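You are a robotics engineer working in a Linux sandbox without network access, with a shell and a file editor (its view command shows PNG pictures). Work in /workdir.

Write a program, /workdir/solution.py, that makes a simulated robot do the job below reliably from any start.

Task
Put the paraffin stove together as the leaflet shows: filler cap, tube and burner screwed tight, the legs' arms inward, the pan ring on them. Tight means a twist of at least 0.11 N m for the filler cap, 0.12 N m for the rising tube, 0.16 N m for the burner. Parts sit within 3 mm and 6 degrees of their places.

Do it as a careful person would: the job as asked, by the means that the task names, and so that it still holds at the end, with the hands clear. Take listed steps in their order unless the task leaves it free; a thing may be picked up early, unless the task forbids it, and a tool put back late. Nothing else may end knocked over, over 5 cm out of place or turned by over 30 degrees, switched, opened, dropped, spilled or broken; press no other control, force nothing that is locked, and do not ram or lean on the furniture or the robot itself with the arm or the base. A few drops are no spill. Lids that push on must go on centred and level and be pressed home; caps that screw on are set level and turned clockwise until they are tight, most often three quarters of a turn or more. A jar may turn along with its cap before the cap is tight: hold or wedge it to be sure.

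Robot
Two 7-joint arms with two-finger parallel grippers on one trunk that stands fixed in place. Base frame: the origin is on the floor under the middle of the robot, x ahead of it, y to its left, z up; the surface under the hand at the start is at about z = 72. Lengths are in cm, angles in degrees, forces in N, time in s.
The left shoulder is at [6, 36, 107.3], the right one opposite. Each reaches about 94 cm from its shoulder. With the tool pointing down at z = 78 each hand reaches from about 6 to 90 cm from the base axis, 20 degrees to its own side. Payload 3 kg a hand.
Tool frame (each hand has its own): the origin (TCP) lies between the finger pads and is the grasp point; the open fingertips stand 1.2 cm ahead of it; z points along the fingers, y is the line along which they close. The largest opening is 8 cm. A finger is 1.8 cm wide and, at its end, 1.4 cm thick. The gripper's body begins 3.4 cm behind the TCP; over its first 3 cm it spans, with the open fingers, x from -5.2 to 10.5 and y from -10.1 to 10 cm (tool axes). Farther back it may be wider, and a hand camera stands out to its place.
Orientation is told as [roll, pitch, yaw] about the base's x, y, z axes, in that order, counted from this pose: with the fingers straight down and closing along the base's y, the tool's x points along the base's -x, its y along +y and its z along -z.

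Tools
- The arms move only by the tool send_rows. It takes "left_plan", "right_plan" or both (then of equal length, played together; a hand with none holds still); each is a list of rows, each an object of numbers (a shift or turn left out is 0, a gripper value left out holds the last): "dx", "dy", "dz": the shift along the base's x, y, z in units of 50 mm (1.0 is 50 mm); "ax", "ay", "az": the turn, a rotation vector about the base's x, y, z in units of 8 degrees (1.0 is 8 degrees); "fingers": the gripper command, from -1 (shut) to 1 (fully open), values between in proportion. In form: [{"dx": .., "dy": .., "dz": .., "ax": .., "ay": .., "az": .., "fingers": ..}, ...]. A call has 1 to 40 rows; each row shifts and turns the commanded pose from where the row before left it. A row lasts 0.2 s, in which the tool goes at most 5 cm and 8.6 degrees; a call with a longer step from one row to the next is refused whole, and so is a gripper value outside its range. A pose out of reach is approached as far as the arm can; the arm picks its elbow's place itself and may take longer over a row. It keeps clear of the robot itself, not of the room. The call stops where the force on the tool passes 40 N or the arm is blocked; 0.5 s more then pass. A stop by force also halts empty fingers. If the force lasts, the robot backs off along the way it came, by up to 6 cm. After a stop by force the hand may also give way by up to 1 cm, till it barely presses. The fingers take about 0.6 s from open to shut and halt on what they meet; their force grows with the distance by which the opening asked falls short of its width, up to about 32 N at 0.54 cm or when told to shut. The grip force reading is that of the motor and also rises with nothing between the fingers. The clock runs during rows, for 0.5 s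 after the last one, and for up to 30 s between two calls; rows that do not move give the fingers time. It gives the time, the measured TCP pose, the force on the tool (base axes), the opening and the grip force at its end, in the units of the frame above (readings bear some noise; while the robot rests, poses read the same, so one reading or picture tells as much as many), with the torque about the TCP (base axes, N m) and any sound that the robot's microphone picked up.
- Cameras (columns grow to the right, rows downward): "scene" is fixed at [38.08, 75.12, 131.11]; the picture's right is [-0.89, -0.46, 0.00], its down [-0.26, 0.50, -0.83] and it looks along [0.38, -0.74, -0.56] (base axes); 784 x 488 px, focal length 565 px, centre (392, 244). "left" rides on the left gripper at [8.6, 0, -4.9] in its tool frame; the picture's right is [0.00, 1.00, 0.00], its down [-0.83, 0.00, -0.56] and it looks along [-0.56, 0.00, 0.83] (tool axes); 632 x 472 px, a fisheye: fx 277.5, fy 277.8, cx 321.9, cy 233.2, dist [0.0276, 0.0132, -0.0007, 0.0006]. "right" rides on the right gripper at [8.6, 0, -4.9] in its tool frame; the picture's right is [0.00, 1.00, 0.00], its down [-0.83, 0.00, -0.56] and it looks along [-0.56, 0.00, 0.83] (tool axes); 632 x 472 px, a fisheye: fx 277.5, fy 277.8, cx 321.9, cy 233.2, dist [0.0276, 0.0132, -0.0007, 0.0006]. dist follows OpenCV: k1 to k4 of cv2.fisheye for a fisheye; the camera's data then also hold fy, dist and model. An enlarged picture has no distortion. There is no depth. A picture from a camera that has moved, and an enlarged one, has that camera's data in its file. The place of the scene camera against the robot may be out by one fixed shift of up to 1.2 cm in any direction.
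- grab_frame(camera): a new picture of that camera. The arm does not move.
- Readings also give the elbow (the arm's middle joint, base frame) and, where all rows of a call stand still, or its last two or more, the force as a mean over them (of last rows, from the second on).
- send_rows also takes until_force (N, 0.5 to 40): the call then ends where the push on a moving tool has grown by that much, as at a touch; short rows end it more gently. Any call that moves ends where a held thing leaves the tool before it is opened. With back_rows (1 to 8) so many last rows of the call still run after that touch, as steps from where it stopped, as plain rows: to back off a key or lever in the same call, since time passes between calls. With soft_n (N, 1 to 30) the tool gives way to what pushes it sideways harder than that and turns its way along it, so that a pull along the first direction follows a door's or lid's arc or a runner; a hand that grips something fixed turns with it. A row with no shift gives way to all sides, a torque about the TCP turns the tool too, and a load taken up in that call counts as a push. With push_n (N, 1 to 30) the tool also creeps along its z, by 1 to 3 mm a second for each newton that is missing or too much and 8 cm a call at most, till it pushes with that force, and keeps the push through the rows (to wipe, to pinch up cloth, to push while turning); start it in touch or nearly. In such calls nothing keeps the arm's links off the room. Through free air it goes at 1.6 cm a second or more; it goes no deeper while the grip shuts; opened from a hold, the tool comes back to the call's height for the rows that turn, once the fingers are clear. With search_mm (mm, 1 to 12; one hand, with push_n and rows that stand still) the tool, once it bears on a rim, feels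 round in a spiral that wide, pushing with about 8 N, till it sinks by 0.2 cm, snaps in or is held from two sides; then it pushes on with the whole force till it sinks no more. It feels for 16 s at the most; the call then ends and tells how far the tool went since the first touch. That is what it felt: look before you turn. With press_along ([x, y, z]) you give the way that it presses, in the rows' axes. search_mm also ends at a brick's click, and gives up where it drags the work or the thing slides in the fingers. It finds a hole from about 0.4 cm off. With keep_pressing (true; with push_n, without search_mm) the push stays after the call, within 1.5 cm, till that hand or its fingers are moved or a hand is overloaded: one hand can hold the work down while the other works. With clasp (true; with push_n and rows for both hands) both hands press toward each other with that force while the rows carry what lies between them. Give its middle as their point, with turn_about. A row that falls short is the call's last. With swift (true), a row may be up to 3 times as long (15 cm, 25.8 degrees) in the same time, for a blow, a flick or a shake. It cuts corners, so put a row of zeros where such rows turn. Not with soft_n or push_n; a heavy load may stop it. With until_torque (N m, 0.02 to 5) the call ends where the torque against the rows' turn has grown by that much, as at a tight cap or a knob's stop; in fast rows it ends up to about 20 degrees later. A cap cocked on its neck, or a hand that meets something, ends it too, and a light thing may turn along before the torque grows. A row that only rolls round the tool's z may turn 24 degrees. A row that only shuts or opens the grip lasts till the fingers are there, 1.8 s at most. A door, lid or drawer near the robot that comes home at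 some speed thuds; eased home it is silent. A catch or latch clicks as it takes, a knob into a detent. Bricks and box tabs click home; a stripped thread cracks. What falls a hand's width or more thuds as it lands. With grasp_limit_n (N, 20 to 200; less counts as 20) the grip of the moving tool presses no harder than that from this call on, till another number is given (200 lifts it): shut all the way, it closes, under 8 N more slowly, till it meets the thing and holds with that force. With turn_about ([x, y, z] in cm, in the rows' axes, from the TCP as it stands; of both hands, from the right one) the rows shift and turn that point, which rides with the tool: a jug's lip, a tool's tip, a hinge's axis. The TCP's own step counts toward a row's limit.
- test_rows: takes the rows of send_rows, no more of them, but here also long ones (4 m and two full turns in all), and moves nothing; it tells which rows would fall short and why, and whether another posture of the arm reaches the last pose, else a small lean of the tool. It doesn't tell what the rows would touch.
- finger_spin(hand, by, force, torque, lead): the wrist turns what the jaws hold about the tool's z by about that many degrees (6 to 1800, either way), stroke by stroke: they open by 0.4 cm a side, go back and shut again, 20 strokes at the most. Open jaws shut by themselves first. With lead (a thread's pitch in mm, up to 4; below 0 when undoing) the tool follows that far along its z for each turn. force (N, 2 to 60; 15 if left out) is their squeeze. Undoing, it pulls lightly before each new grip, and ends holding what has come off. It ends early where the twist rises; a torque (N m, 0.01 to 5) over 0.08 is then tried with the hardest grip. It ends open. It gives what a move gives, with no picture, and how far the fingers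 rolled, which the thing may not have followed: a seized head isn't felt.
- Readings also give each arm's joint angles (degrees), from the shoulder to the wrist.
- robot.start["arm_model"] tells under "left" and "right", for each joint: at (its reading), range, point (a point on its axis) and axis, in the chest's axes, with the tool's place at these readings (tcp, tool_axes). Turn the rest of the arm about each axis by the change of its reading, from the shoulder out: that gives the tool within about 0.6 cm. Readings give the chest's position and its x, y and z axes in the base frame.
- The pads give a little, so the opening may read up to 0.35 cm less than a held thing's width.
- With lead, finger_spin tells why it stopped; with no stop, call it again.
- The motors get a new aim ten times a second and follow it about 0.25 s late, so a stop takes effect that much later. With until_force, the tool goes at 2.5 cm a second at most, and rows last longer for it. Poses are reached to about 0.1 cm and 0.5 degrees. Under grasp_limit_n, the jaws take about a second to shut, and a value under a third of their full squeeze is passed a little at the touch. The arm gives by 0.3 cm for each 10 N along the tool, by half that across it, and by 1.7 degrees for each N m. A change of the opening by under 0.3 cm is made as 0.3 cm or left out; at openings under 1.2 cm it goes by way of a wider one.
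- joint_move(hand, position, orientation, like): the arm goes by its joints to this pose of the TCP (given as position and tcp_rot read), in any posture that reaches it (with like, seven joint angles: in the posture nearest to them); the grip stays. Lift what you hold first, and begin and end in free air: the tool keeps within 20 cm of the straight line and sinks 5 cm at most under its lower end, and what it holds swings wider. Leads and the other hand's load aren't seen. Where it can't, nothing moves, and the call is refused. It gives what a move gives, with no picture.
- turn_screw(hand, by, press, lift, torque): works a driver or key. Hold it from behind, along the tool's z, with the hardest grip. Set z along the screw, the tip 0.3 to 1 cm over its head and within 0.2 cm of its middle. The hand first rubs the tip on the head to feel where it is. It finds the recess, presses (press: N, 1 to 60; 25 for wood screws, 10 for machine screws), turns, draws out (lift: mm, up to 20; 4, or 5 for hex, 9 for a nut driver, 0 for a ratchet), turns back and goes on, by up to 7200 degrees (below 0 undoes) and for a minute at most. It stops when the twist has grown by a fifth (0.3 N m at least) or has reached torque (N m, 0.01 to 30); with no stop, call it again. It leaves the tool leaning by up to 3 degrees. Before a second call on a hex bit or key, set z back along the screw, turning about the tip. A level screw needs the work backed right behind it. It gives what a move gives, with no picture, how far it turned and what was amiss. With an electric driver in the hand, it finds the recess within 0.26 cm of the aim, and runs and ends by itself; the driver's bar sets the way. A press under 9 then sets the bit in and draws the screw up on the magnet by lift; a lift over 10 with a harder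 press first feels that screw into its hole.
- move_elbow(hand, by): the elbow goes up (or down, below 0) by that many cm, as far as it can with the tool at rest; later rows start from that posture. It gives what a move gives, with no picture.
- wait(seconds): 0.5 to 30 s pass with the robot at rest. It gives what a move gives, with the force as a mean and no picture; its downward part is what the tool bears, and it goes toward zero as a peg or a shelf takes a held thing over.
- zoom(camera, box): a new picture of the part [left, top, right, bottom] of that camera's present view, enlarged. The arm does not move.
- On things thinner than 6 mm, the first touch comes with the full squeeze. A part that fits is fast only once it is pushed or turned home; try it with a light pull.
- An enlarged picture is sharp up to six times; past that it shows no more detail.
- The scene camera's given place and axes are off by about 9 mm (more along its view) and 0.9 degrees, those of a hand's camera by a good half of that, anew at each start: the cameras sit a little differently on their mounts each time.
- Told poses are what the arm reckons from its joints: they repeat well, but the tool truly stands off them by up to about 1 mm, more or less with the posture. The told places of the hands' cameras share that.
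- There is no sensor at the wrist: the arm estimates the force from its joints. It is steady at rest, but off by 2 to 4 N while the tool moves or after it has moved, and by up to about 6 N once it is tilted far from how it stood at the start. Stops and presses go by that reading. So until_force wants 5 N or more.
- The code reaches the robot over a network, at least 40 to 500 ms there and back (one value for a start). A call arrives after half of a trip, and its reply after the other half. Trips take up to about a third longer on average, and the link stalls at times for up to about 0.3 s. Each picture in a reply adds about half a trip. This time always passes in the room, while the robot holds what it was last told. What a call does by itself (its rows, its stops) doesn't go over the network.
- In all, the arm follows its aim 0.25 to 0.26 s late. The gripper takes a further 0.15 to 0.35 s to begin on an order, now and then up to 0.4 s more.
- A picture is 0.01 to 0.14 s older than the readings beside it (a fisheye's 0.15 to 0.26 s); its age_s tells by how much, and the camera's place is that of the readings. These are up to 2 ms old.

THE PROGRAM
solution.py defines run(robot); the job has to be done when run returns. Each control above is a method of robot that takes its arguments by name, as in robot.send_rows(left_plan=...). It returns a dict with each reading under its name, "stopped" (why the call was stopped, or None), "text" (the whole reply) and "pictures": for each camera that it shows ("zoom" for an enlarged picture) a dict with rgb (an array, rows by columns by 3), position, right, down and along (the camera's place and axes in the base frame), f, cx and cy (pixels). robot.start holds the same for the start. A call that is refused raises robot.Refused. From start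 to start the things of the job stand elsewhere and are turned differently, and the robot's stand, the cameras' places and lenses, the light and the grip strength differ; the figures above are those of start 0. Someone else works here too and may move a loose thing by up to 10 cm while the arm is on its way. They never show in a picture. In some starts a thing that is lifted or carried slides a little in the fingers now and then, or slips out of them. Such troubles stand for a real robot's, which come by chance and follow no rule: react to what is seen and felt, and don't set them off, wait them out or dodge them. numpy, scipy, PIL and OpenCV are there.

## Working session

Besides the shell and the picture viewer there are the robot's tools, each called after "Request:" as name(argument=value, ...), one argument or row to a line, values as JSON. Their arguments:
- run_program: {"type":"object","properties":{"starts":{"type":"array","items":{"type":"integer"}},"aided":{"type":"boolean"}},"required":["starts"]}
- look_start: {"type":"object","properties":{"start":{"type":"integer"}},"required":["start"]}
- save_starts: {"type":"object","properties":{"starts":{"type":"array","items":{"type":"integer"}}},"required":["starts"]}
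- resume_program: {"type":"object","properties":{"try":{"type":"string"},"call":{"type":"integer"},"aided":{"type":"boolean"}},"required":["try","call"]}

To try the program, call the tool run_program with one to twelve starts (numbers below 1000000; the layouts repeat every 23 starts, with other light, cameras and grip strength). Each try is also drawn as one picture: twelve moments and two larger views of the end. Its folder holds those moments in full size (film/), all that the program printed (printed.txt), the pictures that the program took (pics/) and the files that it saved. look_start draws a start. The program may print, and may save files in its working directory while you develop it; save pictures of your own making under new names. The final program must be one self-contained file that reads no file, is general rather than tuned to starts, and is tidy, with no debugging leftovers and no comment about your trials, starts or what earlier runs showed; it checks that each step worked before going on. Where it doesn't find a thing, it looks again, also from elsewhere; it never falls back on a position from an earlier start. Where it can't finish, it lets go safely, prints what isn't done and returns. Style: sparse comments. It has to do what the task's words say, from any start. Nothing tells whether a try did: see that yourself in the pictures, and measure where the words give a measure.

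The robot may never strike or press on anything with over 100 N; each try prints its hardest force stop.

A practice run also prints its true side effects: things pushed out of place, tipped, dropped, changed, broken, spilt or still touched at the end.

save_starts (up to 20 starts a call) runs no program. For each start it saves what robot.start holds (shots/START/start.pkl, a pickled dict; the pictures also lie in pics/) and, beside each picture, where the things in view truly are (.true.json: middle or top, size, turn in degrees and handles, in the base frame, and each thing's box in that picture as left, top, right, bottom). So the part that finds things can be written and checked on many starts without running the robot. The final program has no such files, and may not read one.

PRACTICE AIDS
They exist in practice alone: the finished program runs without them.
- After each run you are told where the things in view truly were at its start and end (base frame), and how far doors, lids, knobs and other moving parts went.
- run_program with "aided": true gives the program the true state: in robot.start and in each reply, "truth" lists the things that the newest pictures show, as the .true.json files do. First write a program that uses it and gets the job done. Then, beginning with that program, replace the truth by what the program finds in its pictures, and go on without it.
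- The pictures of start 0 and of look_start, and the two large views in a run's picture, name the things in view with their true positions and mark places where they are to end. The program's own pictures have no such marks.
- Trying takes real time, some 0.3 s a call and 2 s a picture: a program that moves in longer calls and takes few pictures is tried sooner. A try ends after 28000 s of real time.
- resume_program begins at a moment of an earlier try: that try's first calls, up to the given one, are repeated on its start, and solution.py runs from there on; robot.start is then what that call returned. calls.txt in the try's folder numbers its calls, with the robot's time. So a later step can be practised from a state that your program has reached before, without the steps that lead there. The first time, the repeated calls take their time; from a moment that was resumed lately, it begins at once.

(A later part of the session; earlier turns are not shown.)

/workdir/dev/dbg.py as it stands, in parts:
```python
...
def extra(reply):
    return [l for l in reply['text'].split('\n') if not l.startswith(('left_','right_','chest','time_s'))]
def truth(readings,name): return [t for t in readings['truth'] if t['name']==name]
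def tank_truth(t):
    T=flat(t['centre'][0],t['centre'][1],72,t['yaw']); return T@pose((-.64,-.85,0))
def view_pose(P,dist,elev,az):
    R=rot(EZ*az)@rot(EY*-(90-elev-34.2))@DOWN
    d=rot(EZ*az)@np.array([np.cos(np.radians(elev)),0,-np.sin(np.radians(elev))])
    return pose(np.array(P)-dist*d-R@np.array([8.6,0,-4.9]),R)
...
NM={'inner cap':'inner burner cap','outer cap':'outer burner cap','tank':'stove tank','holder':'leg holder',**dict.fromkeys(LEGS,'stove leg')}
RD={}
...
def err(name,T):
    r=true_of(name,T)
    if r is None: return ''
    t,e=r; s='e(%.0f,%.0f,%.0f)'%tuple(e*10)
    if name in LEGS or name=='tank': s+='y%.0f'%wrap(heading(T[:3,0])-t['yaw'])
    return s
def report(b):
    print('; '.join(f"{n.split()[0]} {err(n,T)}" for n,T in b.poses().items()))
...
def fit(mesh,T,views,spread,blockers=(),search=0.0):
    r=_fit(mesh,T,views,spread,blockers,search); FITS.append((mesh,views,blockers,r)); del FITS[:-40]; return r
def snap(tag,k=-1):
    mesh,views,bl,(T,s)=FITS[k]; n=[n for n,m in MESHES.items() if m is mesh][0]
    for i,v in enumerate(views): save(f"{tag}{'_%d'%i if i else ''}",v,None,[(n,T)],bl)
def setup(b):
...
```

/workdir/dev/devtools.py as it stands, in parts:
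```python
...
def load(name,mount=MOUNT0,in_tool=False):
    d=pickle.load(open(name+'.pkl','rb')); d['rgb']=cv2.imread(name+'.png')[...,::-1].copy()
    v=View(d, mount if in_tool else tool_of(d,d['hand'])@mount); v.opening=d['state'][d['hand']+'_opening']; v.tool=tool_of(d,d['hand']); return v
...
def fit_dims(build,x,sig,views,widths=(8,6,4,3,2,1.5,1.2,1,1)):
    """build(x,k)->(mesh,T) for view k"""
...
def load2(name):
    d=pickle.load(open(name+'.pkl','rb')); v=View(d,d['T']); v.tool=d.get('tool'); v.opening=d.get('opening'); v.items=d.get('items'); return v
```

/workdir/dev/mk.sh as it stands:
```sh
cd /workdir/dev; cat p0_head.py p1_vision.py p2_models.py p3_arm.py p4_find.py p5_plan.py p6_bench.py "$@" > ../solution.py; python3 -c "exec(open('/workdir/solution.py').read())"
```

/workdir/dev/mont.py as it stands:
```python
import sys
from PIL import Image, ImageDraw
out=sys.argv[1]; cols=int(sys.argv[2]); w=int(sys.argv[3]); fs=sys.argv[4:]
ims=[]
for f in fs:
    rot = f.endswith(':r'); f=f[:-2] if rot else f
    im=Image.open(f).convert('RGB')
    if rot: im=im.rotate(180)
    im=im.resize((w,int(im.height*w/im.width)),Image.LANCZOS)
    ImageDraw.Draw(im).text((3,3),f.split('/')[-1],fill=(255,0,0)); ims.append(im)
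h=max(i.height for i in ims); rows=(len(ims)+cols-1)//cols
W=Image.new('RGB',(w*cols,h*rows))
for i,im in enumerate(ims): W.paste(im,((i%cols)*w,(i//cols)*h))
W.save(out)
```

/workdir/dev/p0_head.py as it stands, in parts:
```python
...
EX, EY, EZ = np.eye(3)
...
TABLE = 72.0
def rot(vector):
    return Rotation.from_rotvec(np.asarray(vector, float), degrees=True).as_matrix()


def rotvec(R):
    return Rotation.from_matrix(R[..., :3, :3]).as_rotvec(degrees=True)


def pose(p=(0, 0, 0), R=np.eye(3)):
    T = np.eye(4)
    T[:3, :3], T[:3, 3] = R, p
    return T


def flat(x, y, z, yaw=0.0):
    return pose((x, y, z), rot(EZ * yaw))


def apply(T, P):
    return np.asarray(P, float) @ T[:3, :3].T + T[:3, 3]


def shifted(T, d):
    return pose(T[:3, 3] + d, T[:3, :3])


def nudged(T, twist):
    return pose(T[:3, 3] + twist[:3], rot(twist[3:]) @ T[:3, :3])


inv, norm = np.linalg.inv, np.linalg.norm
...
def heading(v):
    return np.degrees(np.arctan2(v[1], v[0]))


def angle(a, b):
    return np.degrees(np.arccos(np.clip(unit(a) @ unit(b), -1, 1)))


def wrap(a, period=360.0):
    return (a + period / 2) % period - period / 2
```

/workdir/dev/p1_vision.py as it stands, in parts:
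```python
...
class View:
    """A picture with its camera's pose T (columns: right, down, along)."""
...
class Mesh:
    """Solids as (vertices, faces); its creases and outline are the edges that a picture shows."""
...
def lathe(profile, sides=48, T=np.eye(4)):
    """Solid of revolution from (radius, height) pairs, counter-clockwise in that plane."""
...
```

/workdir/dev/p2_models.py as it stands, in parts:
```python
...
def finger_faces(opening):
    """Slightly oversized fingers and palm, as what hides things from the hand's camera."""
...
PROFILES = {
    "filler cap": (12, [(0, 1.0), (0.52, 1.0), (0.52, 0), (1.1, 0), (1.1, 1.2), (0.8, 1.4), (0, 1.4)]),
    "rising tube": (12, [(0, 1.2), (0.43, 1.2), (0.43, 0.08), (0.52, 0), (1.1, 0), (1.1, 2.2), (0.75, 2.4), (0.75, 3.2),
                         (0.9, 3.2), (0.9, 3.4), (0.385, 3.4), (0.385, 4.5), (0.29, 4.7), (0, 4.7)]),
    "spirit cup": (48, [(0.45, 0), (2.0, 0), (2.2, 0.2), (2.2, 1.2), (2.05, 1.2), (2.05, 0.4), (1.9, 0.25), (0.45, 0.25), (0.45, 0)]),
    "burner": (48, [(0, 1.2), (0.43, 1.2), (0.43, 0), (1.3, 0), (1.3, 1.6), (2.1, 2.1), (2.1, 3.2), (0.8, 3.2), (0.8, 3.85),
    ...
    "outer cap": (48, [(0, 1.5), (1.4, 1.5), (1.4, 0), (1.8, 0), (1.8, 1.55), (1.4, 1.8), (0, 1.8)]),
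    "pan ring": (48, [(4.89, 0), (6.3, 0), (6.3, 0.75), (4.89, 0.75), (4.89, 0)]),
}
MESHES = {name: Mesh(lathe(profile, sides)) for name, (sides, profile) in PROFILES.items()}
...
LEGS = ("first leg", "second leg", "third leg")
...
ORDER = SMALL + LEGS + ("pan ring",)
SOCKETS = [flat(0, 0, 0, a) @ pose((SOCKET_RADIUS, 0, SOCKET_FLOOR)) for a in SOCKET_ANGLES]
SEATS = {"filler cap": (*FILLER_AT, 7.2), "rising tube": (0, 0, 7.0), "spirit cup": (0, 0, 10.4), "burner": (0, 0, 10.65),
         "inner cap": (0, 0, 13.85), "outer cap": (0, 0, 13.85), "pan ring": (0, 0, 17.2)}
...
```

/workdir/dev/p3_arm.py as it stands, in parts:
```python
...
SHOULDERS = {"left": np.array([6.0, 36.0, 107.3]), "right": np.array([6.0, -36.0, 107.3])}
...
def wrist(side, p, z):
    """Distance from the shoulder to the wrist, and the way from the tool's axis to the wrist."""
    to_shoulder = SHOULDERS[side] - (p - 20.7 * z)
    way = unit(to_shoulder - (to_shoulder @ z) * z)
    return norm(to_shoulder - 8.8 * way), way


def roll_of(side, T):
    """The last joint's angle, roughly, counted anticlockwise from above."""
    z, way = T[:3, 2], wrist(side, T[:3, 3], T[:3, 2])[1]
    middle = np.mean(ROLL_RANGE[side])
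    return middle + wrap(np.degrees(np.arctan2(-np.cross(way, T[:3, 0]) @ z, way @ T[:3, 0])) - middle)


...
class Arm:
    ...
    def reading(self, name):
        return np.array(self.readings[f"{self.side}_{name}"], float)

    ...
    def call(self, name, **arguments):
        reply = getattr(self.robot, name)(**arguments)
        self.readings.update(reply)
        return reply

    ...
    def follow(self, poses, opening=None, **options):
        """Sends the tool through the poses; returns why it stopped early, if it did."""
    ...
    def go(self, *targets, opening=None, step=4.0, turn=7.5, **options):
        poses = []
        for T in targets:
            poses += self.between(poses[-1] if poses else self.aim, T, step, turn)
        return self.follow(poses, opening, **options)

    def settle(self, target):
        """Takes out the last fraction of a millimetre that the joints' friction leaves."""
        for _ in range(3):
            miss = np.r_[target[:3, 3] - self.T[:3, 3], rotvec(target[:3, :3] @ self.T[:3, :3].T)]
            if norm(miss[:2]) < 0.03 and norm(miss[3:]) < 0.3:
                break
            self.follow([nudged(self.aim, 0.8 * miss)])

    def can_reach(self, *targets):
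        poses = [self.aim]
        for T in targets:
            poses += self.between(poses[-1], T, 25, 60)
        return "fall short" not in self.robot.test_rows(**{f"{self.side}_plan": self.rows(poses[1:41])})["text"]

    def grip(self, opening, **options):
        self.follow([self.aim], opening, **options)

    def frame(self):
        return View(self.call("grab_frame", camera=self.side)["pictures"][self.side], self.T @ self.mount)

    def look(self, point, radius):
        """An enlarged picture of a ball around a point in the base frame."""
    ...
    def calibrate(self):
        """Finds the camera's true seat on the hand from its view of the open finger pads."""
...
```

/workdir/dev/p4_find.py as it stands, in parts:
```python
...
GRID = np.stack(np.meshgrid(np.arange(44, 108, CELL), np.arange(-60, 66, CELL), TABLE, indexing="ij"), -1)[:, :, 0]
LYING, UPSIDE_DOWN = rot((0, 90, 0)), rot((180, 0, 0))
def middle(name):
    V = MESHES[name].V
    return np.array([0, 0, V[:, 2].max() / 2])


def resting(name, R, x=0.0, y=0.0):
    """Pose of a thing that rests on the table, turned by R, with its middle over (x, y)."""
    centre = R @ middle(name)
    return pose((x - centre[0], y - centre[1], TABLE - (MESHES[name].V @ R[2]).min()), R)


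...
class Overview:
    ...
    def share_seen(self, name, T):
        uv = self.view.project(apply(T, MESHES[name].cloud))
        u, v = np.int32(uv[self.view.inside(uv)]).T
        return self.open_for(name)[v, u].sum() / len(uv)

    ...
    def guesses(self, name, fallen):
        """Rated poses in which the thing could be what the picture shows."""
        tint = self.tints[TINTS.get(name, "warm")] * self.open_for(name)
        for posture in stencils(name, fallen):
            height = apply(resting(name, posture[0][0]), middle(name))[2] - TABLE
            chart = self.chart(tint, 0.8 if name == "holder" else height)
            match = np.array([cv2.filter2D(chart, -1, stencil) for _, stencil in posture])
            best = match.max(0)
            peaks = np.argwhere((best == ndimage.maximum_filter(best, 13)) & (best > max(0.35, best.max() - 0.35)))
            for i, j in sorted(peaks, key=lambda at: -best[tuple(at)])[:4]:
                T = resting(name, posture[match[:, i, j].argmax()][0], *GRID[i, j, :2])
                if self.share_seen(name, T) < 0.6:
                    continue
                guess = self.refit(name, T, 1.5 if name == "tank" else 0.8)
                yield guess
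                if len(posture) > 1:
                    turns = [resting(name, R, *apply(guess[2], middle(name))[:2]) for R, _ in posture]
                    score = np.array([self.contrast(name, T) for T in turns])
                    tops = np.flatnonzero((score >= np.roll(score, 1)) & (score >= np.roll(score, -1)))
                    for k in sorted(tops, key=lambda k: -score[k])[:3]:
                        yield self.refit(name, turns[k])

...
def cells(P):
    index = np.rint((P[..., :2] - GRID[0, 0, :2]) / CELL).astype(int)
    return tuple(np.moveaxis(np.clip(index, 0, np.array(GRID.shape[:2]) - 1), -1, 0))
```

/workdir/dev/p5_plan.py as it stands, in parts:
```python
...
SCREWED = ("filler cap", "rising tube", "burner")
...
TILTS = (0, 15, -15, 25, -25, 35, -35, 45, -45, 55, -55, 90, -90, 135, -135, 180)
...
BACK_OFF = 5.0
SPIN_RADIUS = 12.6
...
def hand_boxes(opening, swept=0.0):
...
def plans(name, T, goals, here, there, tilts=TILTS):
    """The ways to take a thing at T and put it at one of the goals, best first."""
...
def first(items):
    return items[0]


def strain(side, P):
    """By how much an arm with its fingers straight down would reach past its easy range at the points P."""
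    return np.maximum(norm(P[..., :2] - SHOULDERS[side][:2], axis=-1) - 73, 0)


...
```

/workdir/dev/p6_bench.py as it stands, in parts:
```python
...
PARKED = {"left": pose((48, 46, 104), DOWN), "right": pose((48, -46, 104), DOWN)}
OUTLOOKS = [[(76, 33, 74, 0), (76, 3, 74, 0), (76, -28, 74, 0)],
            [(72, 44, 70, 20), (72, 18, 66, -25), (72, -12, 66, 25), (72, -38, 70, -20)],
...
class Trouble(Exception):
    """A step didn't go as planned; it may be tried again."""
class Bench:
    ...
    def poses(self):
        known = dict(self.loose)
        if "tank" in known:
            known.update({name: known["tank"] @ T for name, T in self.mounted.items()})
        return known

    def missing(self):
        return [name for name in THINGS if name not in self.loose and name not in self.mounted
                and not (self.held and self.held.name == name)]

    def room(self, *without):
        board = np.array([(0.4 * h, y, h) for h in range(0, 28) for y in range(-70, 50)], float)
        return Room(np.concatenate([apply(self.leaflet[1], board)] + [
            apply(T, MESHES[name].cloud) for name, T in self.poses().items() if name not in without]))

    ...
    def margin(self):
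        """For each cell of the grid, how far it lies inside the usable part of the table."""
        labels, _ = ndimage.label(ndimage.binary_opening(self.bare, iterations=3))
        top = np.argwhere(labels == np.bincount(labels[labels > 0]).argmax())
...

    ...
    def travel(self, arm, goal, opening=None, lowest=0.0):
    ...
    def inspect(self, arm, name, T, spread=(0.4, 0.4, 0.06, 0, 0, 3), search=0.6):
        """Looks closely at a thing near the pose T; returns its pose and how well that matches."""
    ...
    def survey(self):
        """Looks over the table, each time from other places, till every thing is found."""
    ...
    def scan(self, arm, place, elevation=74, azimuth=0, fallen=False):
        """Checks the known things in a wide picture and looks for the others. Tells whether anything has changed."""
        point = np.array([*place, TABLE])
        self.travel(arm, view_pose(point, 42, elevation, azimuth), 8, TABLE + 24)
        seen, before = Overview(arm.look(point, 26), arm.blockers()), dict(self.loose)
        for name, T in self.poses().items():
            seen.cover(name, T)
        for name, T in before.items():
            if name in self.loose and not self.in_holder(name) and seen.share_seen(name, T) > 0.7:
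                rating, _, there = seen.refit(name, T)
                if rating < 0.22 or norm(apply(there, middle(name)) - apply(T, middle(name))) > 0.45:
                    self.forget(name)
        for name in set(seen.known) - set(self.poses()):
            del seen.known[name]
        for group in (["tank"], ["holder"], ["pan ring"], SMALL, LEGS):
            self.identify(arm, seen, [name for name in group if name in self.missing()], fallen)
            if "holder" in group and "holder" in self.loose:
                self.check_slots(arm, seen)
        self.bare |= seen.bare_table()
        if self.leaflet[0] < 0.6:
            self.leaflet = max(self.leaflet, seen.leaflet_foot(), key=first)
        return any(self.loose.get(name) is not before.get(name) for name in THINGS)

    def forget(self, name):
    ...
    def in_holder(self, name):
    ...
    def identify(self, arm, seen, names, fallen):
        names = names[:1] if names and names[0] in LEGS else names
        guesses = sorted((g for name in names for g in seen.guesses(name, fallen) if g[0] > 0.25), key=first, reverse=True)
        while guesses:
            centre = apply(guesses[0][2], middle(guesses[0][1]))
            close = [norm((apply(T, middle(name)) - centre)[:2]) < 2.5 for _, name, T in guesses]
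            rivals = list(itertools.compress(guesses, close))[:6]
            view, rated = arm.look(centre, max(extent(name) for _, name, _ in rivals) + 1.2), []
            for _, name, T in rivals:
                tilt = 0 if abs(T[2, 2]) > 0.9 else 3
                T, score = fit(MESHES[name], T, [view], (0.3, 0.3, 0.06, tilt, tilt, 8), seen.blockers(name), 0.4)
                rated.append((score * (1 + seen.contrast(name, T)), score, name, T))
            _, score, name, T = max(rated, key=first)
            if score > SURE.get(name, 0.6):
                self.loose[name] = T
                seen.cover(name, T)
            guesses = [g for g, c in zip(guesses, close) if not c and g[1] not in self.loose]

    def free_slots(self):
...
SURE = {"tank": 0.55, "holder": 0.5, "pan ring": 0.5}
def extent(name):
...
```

```bash
cd /workdir/dev; python3 - <<'E'
s=open('p6_bench.py').read()
s=s.replace('''        self.travel(arm, view_pose(point, 42, elevation, azimuth), 8, TABLE + 24)
''','''        outlooks = (view_pose(point, 42, lower, azimuth) for lower in range(elevation, 20, -3))
        self.travel(arm, next(T for T in outlooks if wrist(arm.side, T[:3, 3], T[:3, 2])[0] < 69), 8, TABLE + 24)
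''')
s=s.replace('(0.4 * h, y, h)','(0.55 * h, y, h)')
s=s.replace('''            rivals = list(itertools.compress(guesses, close))[:6]
''','''            rivals = list(itertools.compress(guesses, close))[:6]
            if names == ["tank"]:
                rivals = [(0, "tank", rivals[0][2] @ flat(0, 0, 0, turn)) for turn in (0, 120, 240)]
''')
s=s.replace('''[(76, 33, 74, 0), (76, 3, 74, 0), (76, -28, 74, 0)]''','''[(76, 33, 74, 0), (76, 3, 74, -12), (76, -28, 74, 0)]''')
open('p6_bench.py','w').write(s)
s=open('p4_find.py').read()
s=s.replace('''                if self.share_seen(name, T) < 0.6:
                    continue''','''                if self.share_seen(name, T) < (0.9 if name == "tank" else 0.7):
                    continue''')
open('p4_find.py','w').write(s)
E
cat > p7_job.py <<'E'
# ---------------------------------------------------------------- the job

ENTRY = {"filler cap": 0.9, "rising tube": 1.0, "spirit cup": 1.3, "burner": 1.05, "inner cap": 0.8, "outer cap": 1.3,
         "pan ring": 0.8, **dict.fromkeys(LEGS, 3.0)}
RECEIVER = {"spirit cup": "rising tube", "burner": "rising tube", "inner cap": "burner", "outer cap": "burner"}
PITCH = {"filler cap": 0.15, "rising tube": 0.125, "burner": 0.125}
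FOOTPRINT = [((0, 0, 0), 6.2)] + [(S[:3, 3], 1.0) for S in SOCKETS] + [(apply(flat(0, 0, 0, 30), (r, 0, 0)), 1.1) for r in (7, 8.6)]


class Held:
    """A thing in a hand; H is its pose in the tool's frame."""

    def __init__(self, arm, name, T):
        self.arm, self.name, self.H, self.width = arm, name, inv(arm.T) @ T, arm.opening

    @property
    def T(self):
        return self.arm.T @ self.H


def aligned(name, goal, T):
    """The goal, turned about its axis to match T where the thing is round."""
    return goal if name in LEGS or name == "tank" else goal @ flat(0, 0, 0, heading((inv(goal) @ T)[:3, 0] + rot((0, 0, -90)) @ (inv(goal) @ T)[:3, 1]))


class Job(Bench):
    def seats(self, name):
        tank = self.loose["tank"]
        if name not in LEGS:
            return [tank @ pose(SEATS[name])]
        return [tank @ S for S in SOCKETS
                if all(norm((S - self.mounted[leg])[:2, 3]) > 2 for leg in LEGS if leg in self.mounted)]

    def choose(self, name, goals, tilts=TILTS):
        room = self.room(name)
        for plan in plans(name, self.loose[name], goals, room, room, tilts)[:8]:
            arm, pick, place = self.arms[plan.side], plan.start @ plan.grip, plan.goal @ plan.grip
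            level = max(pick[2, 3], place[2, 3]) + (0 if name == "tank" else 5)
            if arm.can_reach(shifted(pick, -BACK_OFF * pick[:3, 2]), pick,
                             *(shifted(T, EZ * (level - T[2, 3])) for T in (pick, place)), place):
                return plan
        return None

    # taking and putting down

    def take(self, name, plan):
        """Grips the thing as planned; False if it turns out to have been moved."""
        arm, opening = self.arms[plan.side], min(plan.width + 1.6, 8)
        place = apply(plan.start, middle(name))[:2]
        if self.scan(arm, np.clip(place, (66, -40), (80, 44))) or self.missing():
            return False
        pick = plan.start @ plan.grip
        self.travel(arm, shifted(pick, -BACK_OFF * pick[:3, 2]), opening, TABLE + 22)
        T, score = self.locate(arm, name, plan.start, pick[:3, 3])
        if score < SURE.get(name, 0.6) or norm(apply(T, plan.grip[:3, 3]) - pick[:3, 3]) > 0.8:
            self.forget(name)
            return False
        self.loose[name] = T
        pick = T @ plan.grip
        stopped = arm.go(shifted(pick, -2.5 * pick[:3, 2]), step=1.5, until_force=12) or arm.go(pick, step=0.4, until_force=10)
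        if stopped:
            arm.go(shifted(arm.aim, -BACK_OFF * pick[:3, 2]), step=2)
            self.forget(name)
            raise Trouble(f"the fingers met something beside the {name}")
        arm.settle(pick)
        arm.grip(0, grasp_limit_n=200)
        if abs(arm.opening - plan.width + 0.1) > 0.3:
            self.release(arm)
            self.forget(name)
            raise Trouble(f"the fingers missed the {name}")
        self.held = Held(arm, name, T)
        self.held.H[1, 3] -= apply(self.held.H, plan.grip[:3, 3])[1]
        if name != "tank":
            del self.loose[name]
        return True

    def locate(self, arm, name, T, spot):
        if name in LEGS and T[2, 2] > 0.95:
            views = [arm.look(apply(T, (-1.2, 0, 14)), 3.5), arm.look(apply(T, (0, 0, 4)), 3)]
            return fit(MESHES[name], T, views, (0.1, 0.1, 0.06, 1.2, 1.2, 2), self.blockers(arm, name))
        if name == "tank":
            return fit(MESHES[name], T, [arm.look((spot + T[:3, 3]) / 2 + EZ, 7)], (0.3, 0.3, 0.06, 0, 0, 2), self.blockers(arm, name), 0.5)
        tilt = 0 if abs(T[2, 2]) > 0.999 else 3
        return self.inspect(arm, name, T, (0.4, 0.4, 0.06, tilt, tilt, 6 if PROFILES.get(name, [12])[0] == 12 or tilt else 0))

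    def release(self, arm):
        arm.grip(min(arm.opening + 0.9, 8))
        self.held = None
        arm.go(shifted(arm.aim, -BACK_OFF * arm.aim[:3, 2]), step=1.5)

    def check_hold(self):
        held = self.held
        if held.arm.opening < held.width - 0.25:
            self.held = None
            raise Trouble(f"the {held.name} slipped out of the fingers")

    def measure(self):
        """Sees how the held thing sits in the fingers."""
        self.check_hold()
        held, arm, name = self.held, self.held.arm, self.held.name
        T = held.T
        if name in LEGS:
            views = [arm.look(apply(T, (0, 0, 1.5)), 3), arm.look(apply(T, (-1.2, 0, 14.5)), 3.5)]
        else:
            views = [arm.look(apply(T, middle(name)), extent(name) + 0.6)]
        views = [View(view.picture, inv(arm.T) @ view.T) for view in views]
        blockers = [apply(inv(arm.T), faces) for faces in self.blockers(arm, name)]
        H, score = fit(MESHES[name], held.H, views, (0.15, 0.08, 0.12, 1, 2, 1), blockers, 0.25)
        if score < SURE.get(name, 0.6):
            raise Trouble(f"the {name} has shifted in the fingers")
        held.H = H

    def carry(self, goal, height):
        """Lifts the held thing and brings it to that height over the goal."""
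        held, arm = self.held, self.held.arm
        lift = (held.T[:3, 2] * 3.6 if held.name in LEGS and held.T[2, 2] > 0.95 else EZ * 1.5)
        stopped = arm.go(shifted(arm.aim, lift), step=0.7)
        self.check_hold()
        if stopped:
            raise Trouble(stopped)
        try:
            self.travel(arm, shifted(goal, EZ * height) @ inv(held.H))
        finally:
            self.check_hold()

    def lower(self, goal, force=6.0):
        """Lowers the held thing straight onto the goal; returns by how much it stays above it."""
        held, arm = self.held, self.held.arm
        for limit in (force, force + 3):
            above = held.T[2, 3] - goal[2, 3]
            stopped = arm.go(shifted(arm.aim, -EZ * (above + 0.15)), step=0.12, until_force=limit)
            self.check_hold()
            if not stopped or held.T[2, 3] - goal[2, 3] < 0.1:
                break
        return held.T[2, 3] - goal[2, 3]

    def set_down(self, name, goal):
        arm = self.held.arm
        self.carry(goal, 1.2)
        self.measure()
        goal = aligned(name, goal, self.held.T)
        arm.go(shifted(goal, EZ * 0.5) @ inv(self.held.H), step=0.5, turn=4)
        self.lower(goal)
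        T = pose((*self.held.T[:2, 3], goal[2, 3]), goal[:3, :3])
        self.release(arm)
        T, score = self.locate(arm, name, T, T[:3, 3])
        if score > SURE.get(name, 0.6):
            self.loose[name] = T

    def spots(self, name, shun=None):
        """Free places on the table for a thing, the handiest first."""
        P, radius = GRID[::4, ::4], extent(name)
        others = np.concatenate([apply(T, MESHES[other].cloud) for other, T in self.poses().items() if other != name]
                                + ([] if shun is None else [shun]))
        gap, tall = (cKDTree(cloud[:, :2]).query(P[..., :2])[0] if len(cloud) else 99
                     for cloud in (others, others[others[:, 2] > TABLE + 4.5]))
        here = (self.held.T if self.held else self.loose[name])[:3, 3]
        reach = np.minimum(*(strain(side, P) + strain(side, self.loose["tank"][:3, 3]) for side in SHOULDERS))
        cost = norm(P - here, axis=-1) / 10 + reach + np.maximum(5.5 + radius - gap, 0) + np.maximum(11.5 - tall, 0) / 4
        cost[(gap < radius + 2.5) | (self.margin()[::4, ::4] < radius + 4)] = np.inf
        for _ in range(6):
            best = np.unravel_index(cost.argmin(), cost.shape)
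            if cost[best] < np.inf:
                yield P[best][:2]
            cost[norm(P - P[best], axis=-1) < 5] = np.inf

    def shift(self, name, shun=None):
        """Puts a thing where, and how, it is easier to take. False if there is no way to."""
        if name in LEGS:
            distance = norm(self.loose[name][:2, 3]) - 2 if self.in_holder(name) else np.inf
            choices = [[S @ flat(0, 0, 0, turn) for turn in (0, 180)]
                       for S in sorted(self.free_slots(), key=lambda S: S[0, 3]) if norm(S[:2, 3]) < distance]
        else:
            spots = list(self.spots(name, shun))
            choices = [[resting(name, np.eye(3), *spot)] for spot in spots]
            if self.loose[name][2, 2] < -0.5:
                choices = [[resting(name, rot(EZ * turn) @ LYING, *spot) for turn in range(0, 360, 30)] for spot in spots]
        for goals in choices:
            plan = self.choose(name, goals)
            if plan:
                if self.take(name, plan):
                    self.insert(name, plan.goal, "holder") if name in LEGS else self.set_down(name, plan.goal)
                return True
        return False

    # the tank's place

    def work_places(self):
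        """Poses for the tank with their costs and the small things in the way, the best first."""
        tank, todo = self.loose["tank"], [name for name in ORDER if name not in self.mounted]
        x, y, turn = (a.ravel() for a in np.meshgrid(np.arange(58, 84.0), np.arange(-16, 34.0), (0, -20, 20, -45, 45)))
        moves = np.vstack([np.zeros(3), np.column_stack([x - tank[0, 3], y - tank[1, 3], turn])])

        def at(point, share=1.0):
            a = np.radians(heading(tank[:3, 0]) + share * moves[:, 2])
            offset = np.column_stack([np.cos(a), np.sin(a)]) * point[0] + np.column_stack([-np.sin(a), np.cos(a)]) * point[1]
            return tank[:2, 3] + share * moves[:, :2] + offset

        cost = norm(moves[:, :2], axis=1) / 15 + abs(moves[:, 2]) / 90 + moves.any(1)
        nearest_leg = min((self.loose[leg][:3, 3] for leg in LEGS if leg in self.loose), key=norm, default=None)
        sockets = iter(inv(tank) @ S for S in self.seats(LEGS[0]))
        tall = [apply(self.loose[leg], MESHES[leg].cloud) for leg in LEGS if leg in self.loose]
        tall = cKDTree(np.concatenate(tall + [np.zeros((1, 3))])[:, :2])
        for name in todo:
            seat = at(next(sockets)[:3, 3] if name in LEGS else SEATS[name])
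            source = nearest_leg if name in LEGS else self.loose[name][:3, 3]
            if name in SCREWED:
                cost += np.minimum(*(np.where(strain(side, seat) < 4.5, strain(side, seat) ** 2 / 12, 50)
                                     + strain(side, source) ** 2 / 100 for side in SHOULDERS))
                cost += 50 * (tall.query(seat)[0] < SPIN_RADIUS)
            else:
                cost += np.minimum(*(strain(side, seat) ** 2 / 70 + strain(side, source) ** 2 / 50 for side in SHOULDERS))
        cost += 50 * (self.margin()[cells(at((0, 0)))] < 9.5) * moves.any(1)
        blocked = {}
        for name, T in self.loose.items():
            if name != "tank":
                cloud = apply(T, MESHES[name].cloud)
                tree = cKDTree(cloud[cloud[:, 2] < TABLE + 9][::2, :2])
                gaps = [np.min([tree.query(at(c, share), distance_upper_bound=10)[0] - r for c, r in FOOTPRINT], 0)
                        for share in np.linspace(0, 1, 9)]
                blocked[name] = moves.any(1) & ((np.min(gaps, 0) < min(0.7, gaps[0][0] - 0.1)) | (gaps[-1] < 1.5))
                cost += blocked[name] * (50 if name in LEGS or name == "holder" else 0.4 if T[2, 2] < 0.5 else 1.6)
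        for _ in range(10):
            k = cost.argmin()
            if cost[k] < 50:
                yield nudged(tank, np.r_[moves[k, :2], 0, 0, 0, moves[k, 2]]), [name for name in blocked if blocked[name][k]]
            cost[norm((moves - moves[k]) * (1, 1, 0.1), axis=1) < 2.5] = np.inf

    def place_tank(self):
        """Takes one step toward having the tank where the hands can work on it; True once it stands there."""
        tank = self.loose["tank"]
        for goal, in_the_way in self.work_places():
            if norm(goal - tank) < 0.01:
                return True
            slide = [nudged(tank, share * np.r_[goal[:3, 3] - tank[:3, 3], rotvec(goal[:3, :3] @ tank[:3, :3].T)])
                     for share in np.linspace(0, 1, 7)]
            room = self.room("tank", *in_the_way)
            for plan in plans("tank", tank, [goal], room, room, TILTS[:9])[:6]:
                arm, boxes = self.arms[plan.side], hand_boxes(plan.width + 0.6)
                if all(room.cost(plan.side, T @ plan.grip, boxes) < np.inf for T in slide) and arm.can_reach(*(T @ plan.grip for T in slide[::3])):
                    if in_the_way:
                        if self.shift(in_the_way[0], np.concatenate([apply(T, MESHES["tank"].cloud[::5]) for T in slide])):
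                            return False
                        break
                    if not self.take("tank", plan):
                        return False
                    arm.go(shifted(goal, EZ * 0.05) @ inv(self.held.H), step=0.8, turn=3, until_force=18)
                    self.loose["tank"] = pose((*self.held.T[:2, 3], TABLE), rot(EZ * heading(self.held.T[:3, 0])))
                    self.release(arm)
                    self.scan(arm, goal[:2, 3])
                    return "tank" in self.loose and norm((self.loose["tank"] - goal)[:3, 3]) < 1
        raise Trouble("there is no place to work on the tank")

    # putting together

    def sight(self, arm, name, goal, base):
        """Looks at what is to take the held thing; returns the goal as it is seen now."""
        part = RECEIVER.get(name, base)
        T = self.poses()[part]
        if part == base:
            view = arm.look(goal[:3, 3] + EZ * (2 if name in LEGS else -1), 4 if name in LEGS else 9 if name == "pan ring" else 5.5)
            found, score = fit(MESHES[part], T, [view], (0.3, 0.3, 0.06, 0, 0, 0.7), self.blockers(arm, part), 0.4)
        else:
            found, score = self.inspect(arm, part, T, (0.3, 0.3, 0.06, 0, 0, 0), 0.4)
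        if score < 0.5:
            raise Trouble(f"the {part} isn't where it was")
        change = found @ inv(T)
        self.loose[base] = change @ self.loose[base]
        return change @ goal

    def insert(self, name, goal, base="tank"):
        arm, entry = self.held.arm, ENTRY[name]
        self.carry(goal, entry + 1.5)
        self.measure()
        goal = aligned(name, self.sight(arm, name, goal, base), self.held.T)
        above = shifted(goal, EZ * (entry + 0.4)) @ inv(self.held.H)
        arm.go(shifted(above, EZ * 0.5), above, step=0.4, turn=3)
        arm.settle(above)
        gap = self.lower(goal)
        if name in SCREWED:
            if gap > entry - 0.2:
                raise Trouble(f"the {name} didn't go onto its thread")
            self.screw(arm, name, goal)
        elif gap > 0.2:
            raise Trouble(f"the {name} didn't go home")
        T = self.held.T
        self.release(arm)
        if base == "tank":
            self.mounted[name] = inv(self.loose["tank"]) @ goal
        else:
            self.loose[name] = goal

    def step(self):
        """Does the next thing that the assembly needs."""
        if self.missing():
            return self.survey()
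        name = next(name for name in ORDER if name not in self.mounted)
        if name in LEGS:
            name = min((leg for leg in LEGS if leg in self.loose), key=lambda leg: self.loose[leg][0, 3])
        if not self.tank_ready:
            self.tank_ready = self.place_tank()
            return
        plan = self.choose(name, self.seats(name), (0,) if name in SCREWED else TILTS)
        if plan:
            if self.take(name, plan):
                self.insert(name, plan.goal)
        elif not self.shift(name):
            self.tank_ready = False
            raise Trouble(f"there is no way to take the {name}")


E
cat > e8.py <<'E'
def rel(name):
    t={t['name']:t for t in RD['r']['truth']}; a,b=t['stove tank'],t[NM.get(name,name)]
    return f"tank {a['centre'][:2]} {a['yaw']} foot {b['foot_top_z'][0]} tilt {b['tilt']} rel {wrap(b['yaw']-a['yaw'])}"
def screw(self,arm,name,goal):
    print('\n',name,'on',rel(name),'tcp',arm.T[2,3]); s0=0
    for i in range(8):
        r=arm.call('finger_spin',hand=arm.side,by=360,force=15,torque=0.05,lead=PITCH[name]*10); arm.aim=arm.T
        print('  spin',rel(name),'tcp',arm.T[2,3],'roll %.0f'%roll_of(arm.side,arm.T),[x[:110] for x in extra(r)])
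        if float(str(r['fingers rolled']).split()[0])<330: break
    arm.grip(0,grasp_limit_n=200)
    T0=self.loose['tank']
    for i in range(14):
        arm.follow([arm.aim]*2+[nudged(arm.aim,np.r_[0,0,0,0,0,-3.0*k]) for k in range(1,6)],push_n=12,keep_pressing=True); arm.aim=arm.T
        print('  press',rel(name),arm.T[2,3],arm.reading('force')[2],arm.reading('ft_torque')[2],arm.opening)
        t=[t for t in RD['r']['truth'] if t['name']=='stove tank'][0]
        if abs(wrap(t['yaw']-heading(T0[:3,0])))>8: break
    z=arm.reading('ft_torque')[2]; arm.grip(arm.opening+.9); print('  twist',z-arm.reading('ft_torque')[2]); arm.grip(0)
    Tt=tank_truth(t); goal[:]=Tt@inv(T0)@goal; self.loose['tank']=Tt
Job.screw=screw
def run(robot):
    b=Job(robot); setup(b); b.tank_ready=False; trace(b)
    for a in b.arms.values(): a.calibrate()
    b.survey()
    for i in range(30):
        if len(b.mounted)==len(ORDER): break
        try: b.step()
        except Trouble as t: print('\nTROUBLE',t); snap('trouble'); break
    print(); report(b)
E
cat >> dbg.py <<'E'
def trace(b):
    def hook(n,after):
        f=getattr(b,n)
        def g(*a,**k):
            r=f(*a,**k); after(r,*a,**k); return r
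        setattr(b,n,g)
    def num(): RD['n']=RD.get('n',0)+1; return f"s{RD['n']:03d}"
    def took(r,name,p):
        a=b.arms[p.side]; print(f"\n[{RD['r']['time_s']:.0f}s] take {name} {p.side} c{p.cost:.1f} tilt {angle((p.start@p.grip)[:3,2],-EZ):.0f}/{angle((p.goal@p.grip)[:3,2],-EZ):.0f} to {p.goal[0,3]:.0f},{p.goal[1,3]:.0f} {r} w{a.opening}",end='')
    hook('take',took)
    H0={}
    def measured(r):
        h=b.held; print(f"  held {FITS[-1][3][1]:.2f} {err(h.name,h.T)} H{np.round(h.H[:3,3],2)}",end='')
        mesh,views,bl,(T,s)=FITS[-1]; snap(num()+'_held')
    hook('measure',measured)
    hook('lower',lambda r,*a,**k: print(f"  gap {r:.2f} F{b.held.arm.reading('force')} off{np.round((b.held.T-a[0])[:2,3],2)}",end=''))
    hook('sight',lambda r,*a: (print(f"  sight {FITS[-1][3][1]:.2f}",end=''),snap(num()+'_sight')))
E
sh mk.sh p7_job.py dbg.py e8.py
```

```text
(no output)
```

Request:
run_program(
  starts=[7],
  aided=true,
)

```text
start 7: the program ran to its end; ended at 284 s after 94 calls; force stops 0; side effects: none; picture: runs/011_start7/film.png
truly, at the start (base frame, cm): stove tank middle [72.4, 8.8, 76.0], turned -27.0 degrees; stove leg middle [71.4, -7.9, 80.8], turned -78.0 degrees; stove leg middle [76.8, -6.7, 80.8], turned -78.0 degrees; stove leg middle [82.2, -5.6, 80.8], turned -78.0 degrees; pan ring middle [72.1, -25.9, 72.4], turned 118.0 degrees; spirit cup middle [69.2, 30.6, 72.6], turned 67.0 degrees; inner burner cap middle [58.9, 22.1, 72.6], turned 179.0 degrees; outer burner cap middle [81.1, 43.7, 72.9], turned -12.0 degrees; filler cap middle [72.4, 40.5, 72.7], turned 168.0 degrees; rising tube middle [76.5, 27.4, 73.1], turned 82.0 degrees; burner middle [63.3, 39.7, 74.0], turned -34.0 degrees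; leg holder middle [77.3, -8.1, 73.8], turned -78.0 degrees
truly, at the end (base frame, cm): stove tank middle [64.6, 5.8, 76.0], turned -39.0 degrees; stove leg middle [71.4, -7.9, 80.8], turned -78.0 degrees; stove leg middle [76.8, -6.7, 80.8], turned -78.0 degrees; stove leg middle [82.2, -5.6, 80.8], turned -78.0 degrees; pan ring middle [72.1, -25.9, 72.4], turned 118.0 degrees; spirit cup middle [69.2, 30.6, 72.6], turned 67.0 degrees; inner burner cap middle [58.9, 22.1, 72.6], turned 179.0 degrees; outer burner cap middle [81.1, 43.7, 72.9], turned -12.0 degrees; filler cap middle [60.8, 2.3, 79.9], turned 127.0 degrees; rising tube middle [76.5, 27.4, 73.1], turned 82.0 degrees; burner middle [63.3, 39.7, 74.0], turned -34.0 degrees; leg holder middle [77.3, -8.1, 73.8], turned -78.0 degrees; sheave middle [61.5, -56.5, 72.8], turned -90.0 degrees; sheave middle [61.5, -66.5, 72.8], turned -90.0 degrees; middle plate middle [72.0, -59.3, 73.6], turned -90.0 degrees; leaflet middle [105.4, 6.4, 85.3], turned -90.0 degrees
  tank 0.82 e(0,1,-1)y-0  outer cap 0.96 e(-0,0,-0)  burner 0.90 e(1,1,-0)  inner cap 0.94 e(1,0,0)  filler cap 0.91 e(0,0,0)  spirit cup 0.70 e(-0,0,-0)  holder 0.81 e(1,0,-1)  first leg 0.84 e(1,0,-0)y-0  second leg 0.92 e(1,-0,-1)y0  third leg 0.96 e(1,0,-1)y-0  pan ring 0.91 e(3,-4,-6)  rising tube 0.83 e(0,1,-0)  pan ring 0.90 e(-1,0,-6)  pan ring 0.67 e(1,-2,-2)
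[54s] take tank left c0.5 tilt 0/0 to 63,6 False w8.0  tank 0.74 e(-1,0,0)y0
[72s] take tank left c0.5 tilt 0/0 to 63,6 True w1.09  filler cap 0.91 e(0,-0,0)
[104s] take filler cap left c1.1 tilt 0/0 to 61,2 True w2.06  held 0.92 e(-1,-0,1) H[ 0.05 -0.01  1.62]  sight 0.75  gap 0.43 F[0.  1.  1.3] off[-0.02  0.03]
 filler cap on tank [64.0, 6.5] -27.0 foot 79.7 tilt 0 rel 167.0 tcp 81.29
  spin tank [64.1, 6.6] -27.0 foot 79.5 tilt 0 rel 166.0 tcp 81.12 roll -204 ['fingers rolled: 360.0', 'strokes: 7']
  spin tank [64.0, 6.6] -30.0 foot 79.4 tilt 0 rel 172.0 tcp 81.08 roll -202 ['fingers rolled: 360.0', 'strokes: 5']
  spin tank [64.0, 6.5] -31.0 foot 79.2 tilt 0 rel -179.0 tcp 80.89 roll -134 ['fingers rolled: 329.0', 'strokes: 8', 'stopped: the twist at the wrist rose to the torque asked for']
  press tank [64.0, 6.5] -31.0 foot 79.2 tilt 0 rel 167.0 80.88 11.5 0.26 2.08
  press tank [64.6, 5.9] -40.0 foot 79.2 tilt 0 rel 167.0 80.82 13.3 0.27 2.1
  twist 0.15000000000000002

TROUBLE there is no way to take the rising tube

tank e(0,1,0)y-1; outer e(-0,0,-0); burner e(1,1,-0); inner e(1,0,0); spirit e(-0,0,-0); holder e(1,0,-1); first e(1,0,-0)y-0; second e(1,-0,-1)y0; third e(1,0,-1)y-0; rising e(0,1,-0); pan e(1,-2,-2); filler e(-0,1,0)
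```

```bash
cd /workdir; python3 - <<'E'
import json,glob
S={}
for s in range(12):
    for f in glob.glob(f'shots/{s}/pics/*.true.json'):
        for t in json.load(open(f))['things']:
            S.setdefault(t['name'],{}).setdefault(tuple(t['size']),set()).add(s)
for n,d in S.items(): print(n,d)
E
cd runs/011_start7; python3 ../../dev/mont.py /tmp/m.png 4 400 $(ls s*pan*.png s*spirit*.png s*holder*.png s*first*.png s*held*.png s*sight*.png | sed 's/$/:r/')
```

```text
stove tank {(15.5, 14.1, 8.1): {0, 1, 2, 3, 4, 5, 6, 7, 8, 9, 10, 11}}
stove leg {(3.9, 0.4, 16.0): {0, 1, 2, 3, 4, 5, 6, 7, 8, 9, 10, 11}}
pan ring {(12.2, 12.2, 0.9): {0, 1, 2, 3, 4, 5, 6, 7, 8, 9, 10, 11}}
spirit cup {(4.2, 4.2, 1.2): {0, 1, 2, 3, 4, 5, 6, 7, 8, 9, 10, 11}}
inner burner cap {(2.5, 2.5, 1.3): {0, 1, 2, 3, 4, 5, 6, 7, 8, 9, 10, 11}}
outer burner cap {(3.6, 3.6, 1.8): {0, 1, 2, 3, 4, 5, 6, 7, 8, 9, 10, 11}}
filler cap {(2.2, 2.2, 1.4): {0, 1, 2, 3, 4, 5, 6, 7, 8, 9, 10, 11}}
rising tube {(2.2, 2.2, 4.7): {0, 1, 2, 3, 4, 5, 6, 7, 8, 9, 10, 11}}
burner {(4.2, 4.2, 4.0): {0, 1, 2, 3, 4, 5, 6, 7, 8, 9, 10, 11}}
leg holder {(6.0, 16.0, 3.6): {0, 1, 2, 3, 4, 5, 6, 7, 8, 9, 11}}
sheave {(5.7, 5.7, 1.6): {1, 10}}
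middle plate {(10.0, 6.6, 0.4): {10}}
```

View /tmp/m.png

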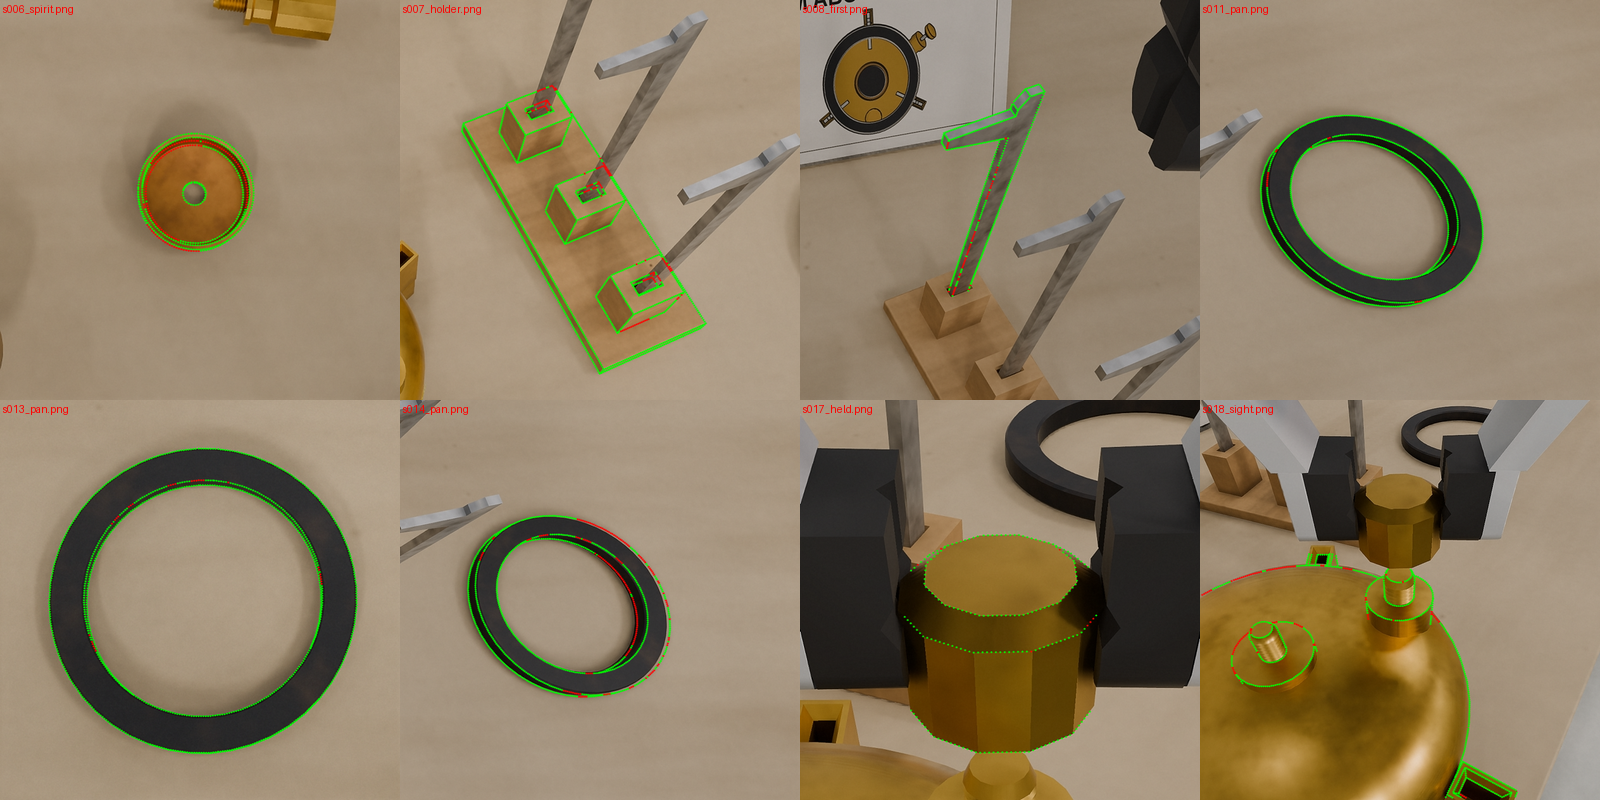

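```bash
cd /workdir/dev; cat > t1.py <<'E'
exec(open('devtools.py').read()); exec(open('p2_models.py').read())
def build(x,k):
    ro,ri,h,c,px,py,pz=x
    return Mesh(lathe([(ri,0),(ro,0),(ro,h-c),(ro-c,h),(ri+c,h),(ri,h-c),(ri,0)],48)),flat(px,py,pz)
for s in (9,1,4,5,10,11):
    vs=[load2(f'../runs/009_start{s}/ring{k}') for k in range(4)]
    c=[t for t in pickle.load(open(f'../runs/009_start{s}/truth.pkl','rb')) if t['name']=='pan ring'][0]['centre']
    for ro in (6.2,):
        x,q,_=fit_dims(build,[ro,4.8,.8,.08,c[0],c[1],72],[.2,.2,.1,.0,.3,.3,.1],vs,widths=(10,8,6,4,3,2,1.5,1.2,1,1)); print(s,x[:4],x[4:]-(c[0],c[1],72),round(q,2))
vs=[load2(f[:-4]) for f in sorted(glob.glob('../runs/011_start7/s*pan.pkl'))]
print(fit_dims(build,[6.2,4.8,.8,.08,72.1,-25.9,72],[.2,.2,.1,.0,.3,.3,.1],vs)[:2])
E
python3 t1.py
```

```text
9 [6.296 4.889 0.805 0.08 ] [ 0.145  0.106 -0.102] 0.64
1 [6.19  4.807 0.817 0.08 ] [0.005 0.019 0.095] 0.69
4 [6.208 4.806 0.797 0.08 ] [0.066 0.025 0.126] 0.68
5 [6.195 4.813 0.811 0.08 ] [-0.011 -0.003  0.094] 0.66
10 [6.2   4.809 0.822 0.08 ] [ 0.007 -0.063  0.061] 0.5
11 [6.17  4.79  0.872 0.08 ] [-0.107  0.017  0.115] 0.53
(array([  6.22 ,   4.828,   0.871,   0.08 ,  71.94 , -25.913,  71.868]), np.float64(0.5307509484972338))
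```

```bash
cd /workdir/dev; sed -i 's/\[(4.89, 0), (6.3, 0), (6.3, 0.75), (4.89, 0.75), (4.89, 0)\]/[(4.8, 0), (6.2, 0), (6.2, 0.77), (4.8, 0.77), (4.8, 0)]/' p2_models.py; cat > t1.py <<'E'
exec(open('devtools.py').read()); exec(open('p2_models.py').read())
for s in (9,0,1,4,5,10,11,2):
    tr={t['name']:t for t in pickle.load(open(f'../runs/009_start{s}/truth.pkl','rb'))}; out=[]
    for n,tn,k,off in (('tank','stove tank','z1',(-.64,-.85,0)),('holder','leg holder','z1',(0,0,0)),('holder','leg holder','z2',(0,0,0)),('pan ring','pan ring','z2',(0,0,0)),('pan ring','pan ring','f2',(0,0,0)),('pan ring','pan ring','ring0',(0,0,0))):
        if not os.path.exists(f'../runs/009_start{s}/{k}.pkl'): continue
        v=load2(f'../runs/009_start{s}/{k}'); t=tr[tn]; T0=flat(*t['centre'][:2],72,t['yaw'])@pose(off)
        T,q=fit(MESHES[n],T0,[v],(1,1,1,0,0,2),[apply(v.tool,finger_faces(8))]); T,q=fit(MESHES[n],T,[v],(1,1,1,0,0,2),[apply(v.tool,finger_faces(8))])
        out.append(f"{n[:4]} {k} {np.rint((T-T0)[:3,3]*10).astype(int)} {q:.2f}")
    print(s,' | '.join(out))
v=load2('../runs/009_start9/f2'); print({k:x for k,x in v.picture.items() if k in('f','fy','cx','cy','dist')}); v=load2('../runs/009_start9/z2'); print({k:x for k,x in v.picture.items() if k in('f','fy','cx','cy','dist')})
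v=load2('../runs/009_start5/f2'); print({k:x for k,x in v.picture.items() if k in('f','fy','cx','cy','dist')}); v=load2('../runs/009_start5/z2'); print({k:x for k,x in v.picture.items() if k in('f','fy','cx','cy','dist')})
E
python3 t1.py
```

```text
9 tank z1 [-1  0 -1] 0.83 | hold z1 [ 0  0 -1] 0.83 | hold z2 [ 2  0 -2] 0.71 | pan  z2 [ 2  0 -1] 0.93 | pan  f2 [-1  0  0] 0.90 | pan  ring0 [1 1 2] 0.90
0 tank z1 [0 0 0] 0.85 | hold z1 [ 0  0 -2] 0.76 | hold z2 [ 1  0 -1] 0.82 | pan  z2 [1 0 1] 0.93 | pan  f2 [0 0 0] 0.87
1 tank z1 [ 0  1 -3] 0.76 | hold z1 [ 0  0 -2] 0.67 | hold z2 [-2 -4  6] 0.66 | pan  z2 [1 0 0] 0.86 | pan  f2 [ 1  0 -1] 0.93 | pan  ring0 [0 0 0] 0.82
4 tank z1 [0 1 0] 0.84 | hold z1 [0 1 1] 0.83 | hold z2 [ 0 -2  1] 0.82 | pan  z2 [ 1 -1  1] 0.92 | pan  f2 [-1 -1  1] 0.89 | pan  ring0 [1 0 1] 0.91
5 tank z1 [1 0 0] 0.81 | hold z1 [-4  3 10] 0.69 | hold z2 [1 0 0] 0.79 | pan  z2 [0 0 1] 0.90 | pan  f2 [-1 -2  1] 0.90 | pan  ring0 [0 0 1] 0.90
10 tank z1 [ 1  1 -2] 0.81 | hold z1 [ 2  1 -1] 0.81 | hold z2 [ 1  0 -1] 0.72 | pan  z2 [0 0 1] 0.90 | pan  f2 [ 0  0 -1] 0.90 | pan  ring0 [ 0 -1  0] 0.89
11 tank z1 [ 1  0 -2] 0.83 | hold z1 [ 0 -1 -2] 0.71 | hold z2 [2 2 2] 0.84 | pan  z2 [2 2 4] 0.94 | pan  f2 [0 0 3] 0.94 | pan  ring0 [-1  0  0] 0.92
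2 tank z1 [1 2 0] 0.80 | hold z1 [-2  5  6] 0.74 | hold z2 [ 1 -1  2] 0.76 | pan  z2 [ 0 -1  3] 0.93 | pan  f2 [-1 -1  1] 0.87
{'f': 277.5, 'cx': 321.9, 'cy': 233.2, 'fy': 277.8, 'dist': array([ 0.028,  0.013, -0.001,  0.001])}
{'f': 346.0, 'cx': 315.0, 'cy': 317.5}
{'f': 277.5, 'cx': 321.9, 'cy': 233.2, 'fy': 277.8, 'dist': array([ 0.028,  0.013, -0.001,  0.001])}
{'f': 337.9, 'cx': 311.7, 'cy': 313.9}
```

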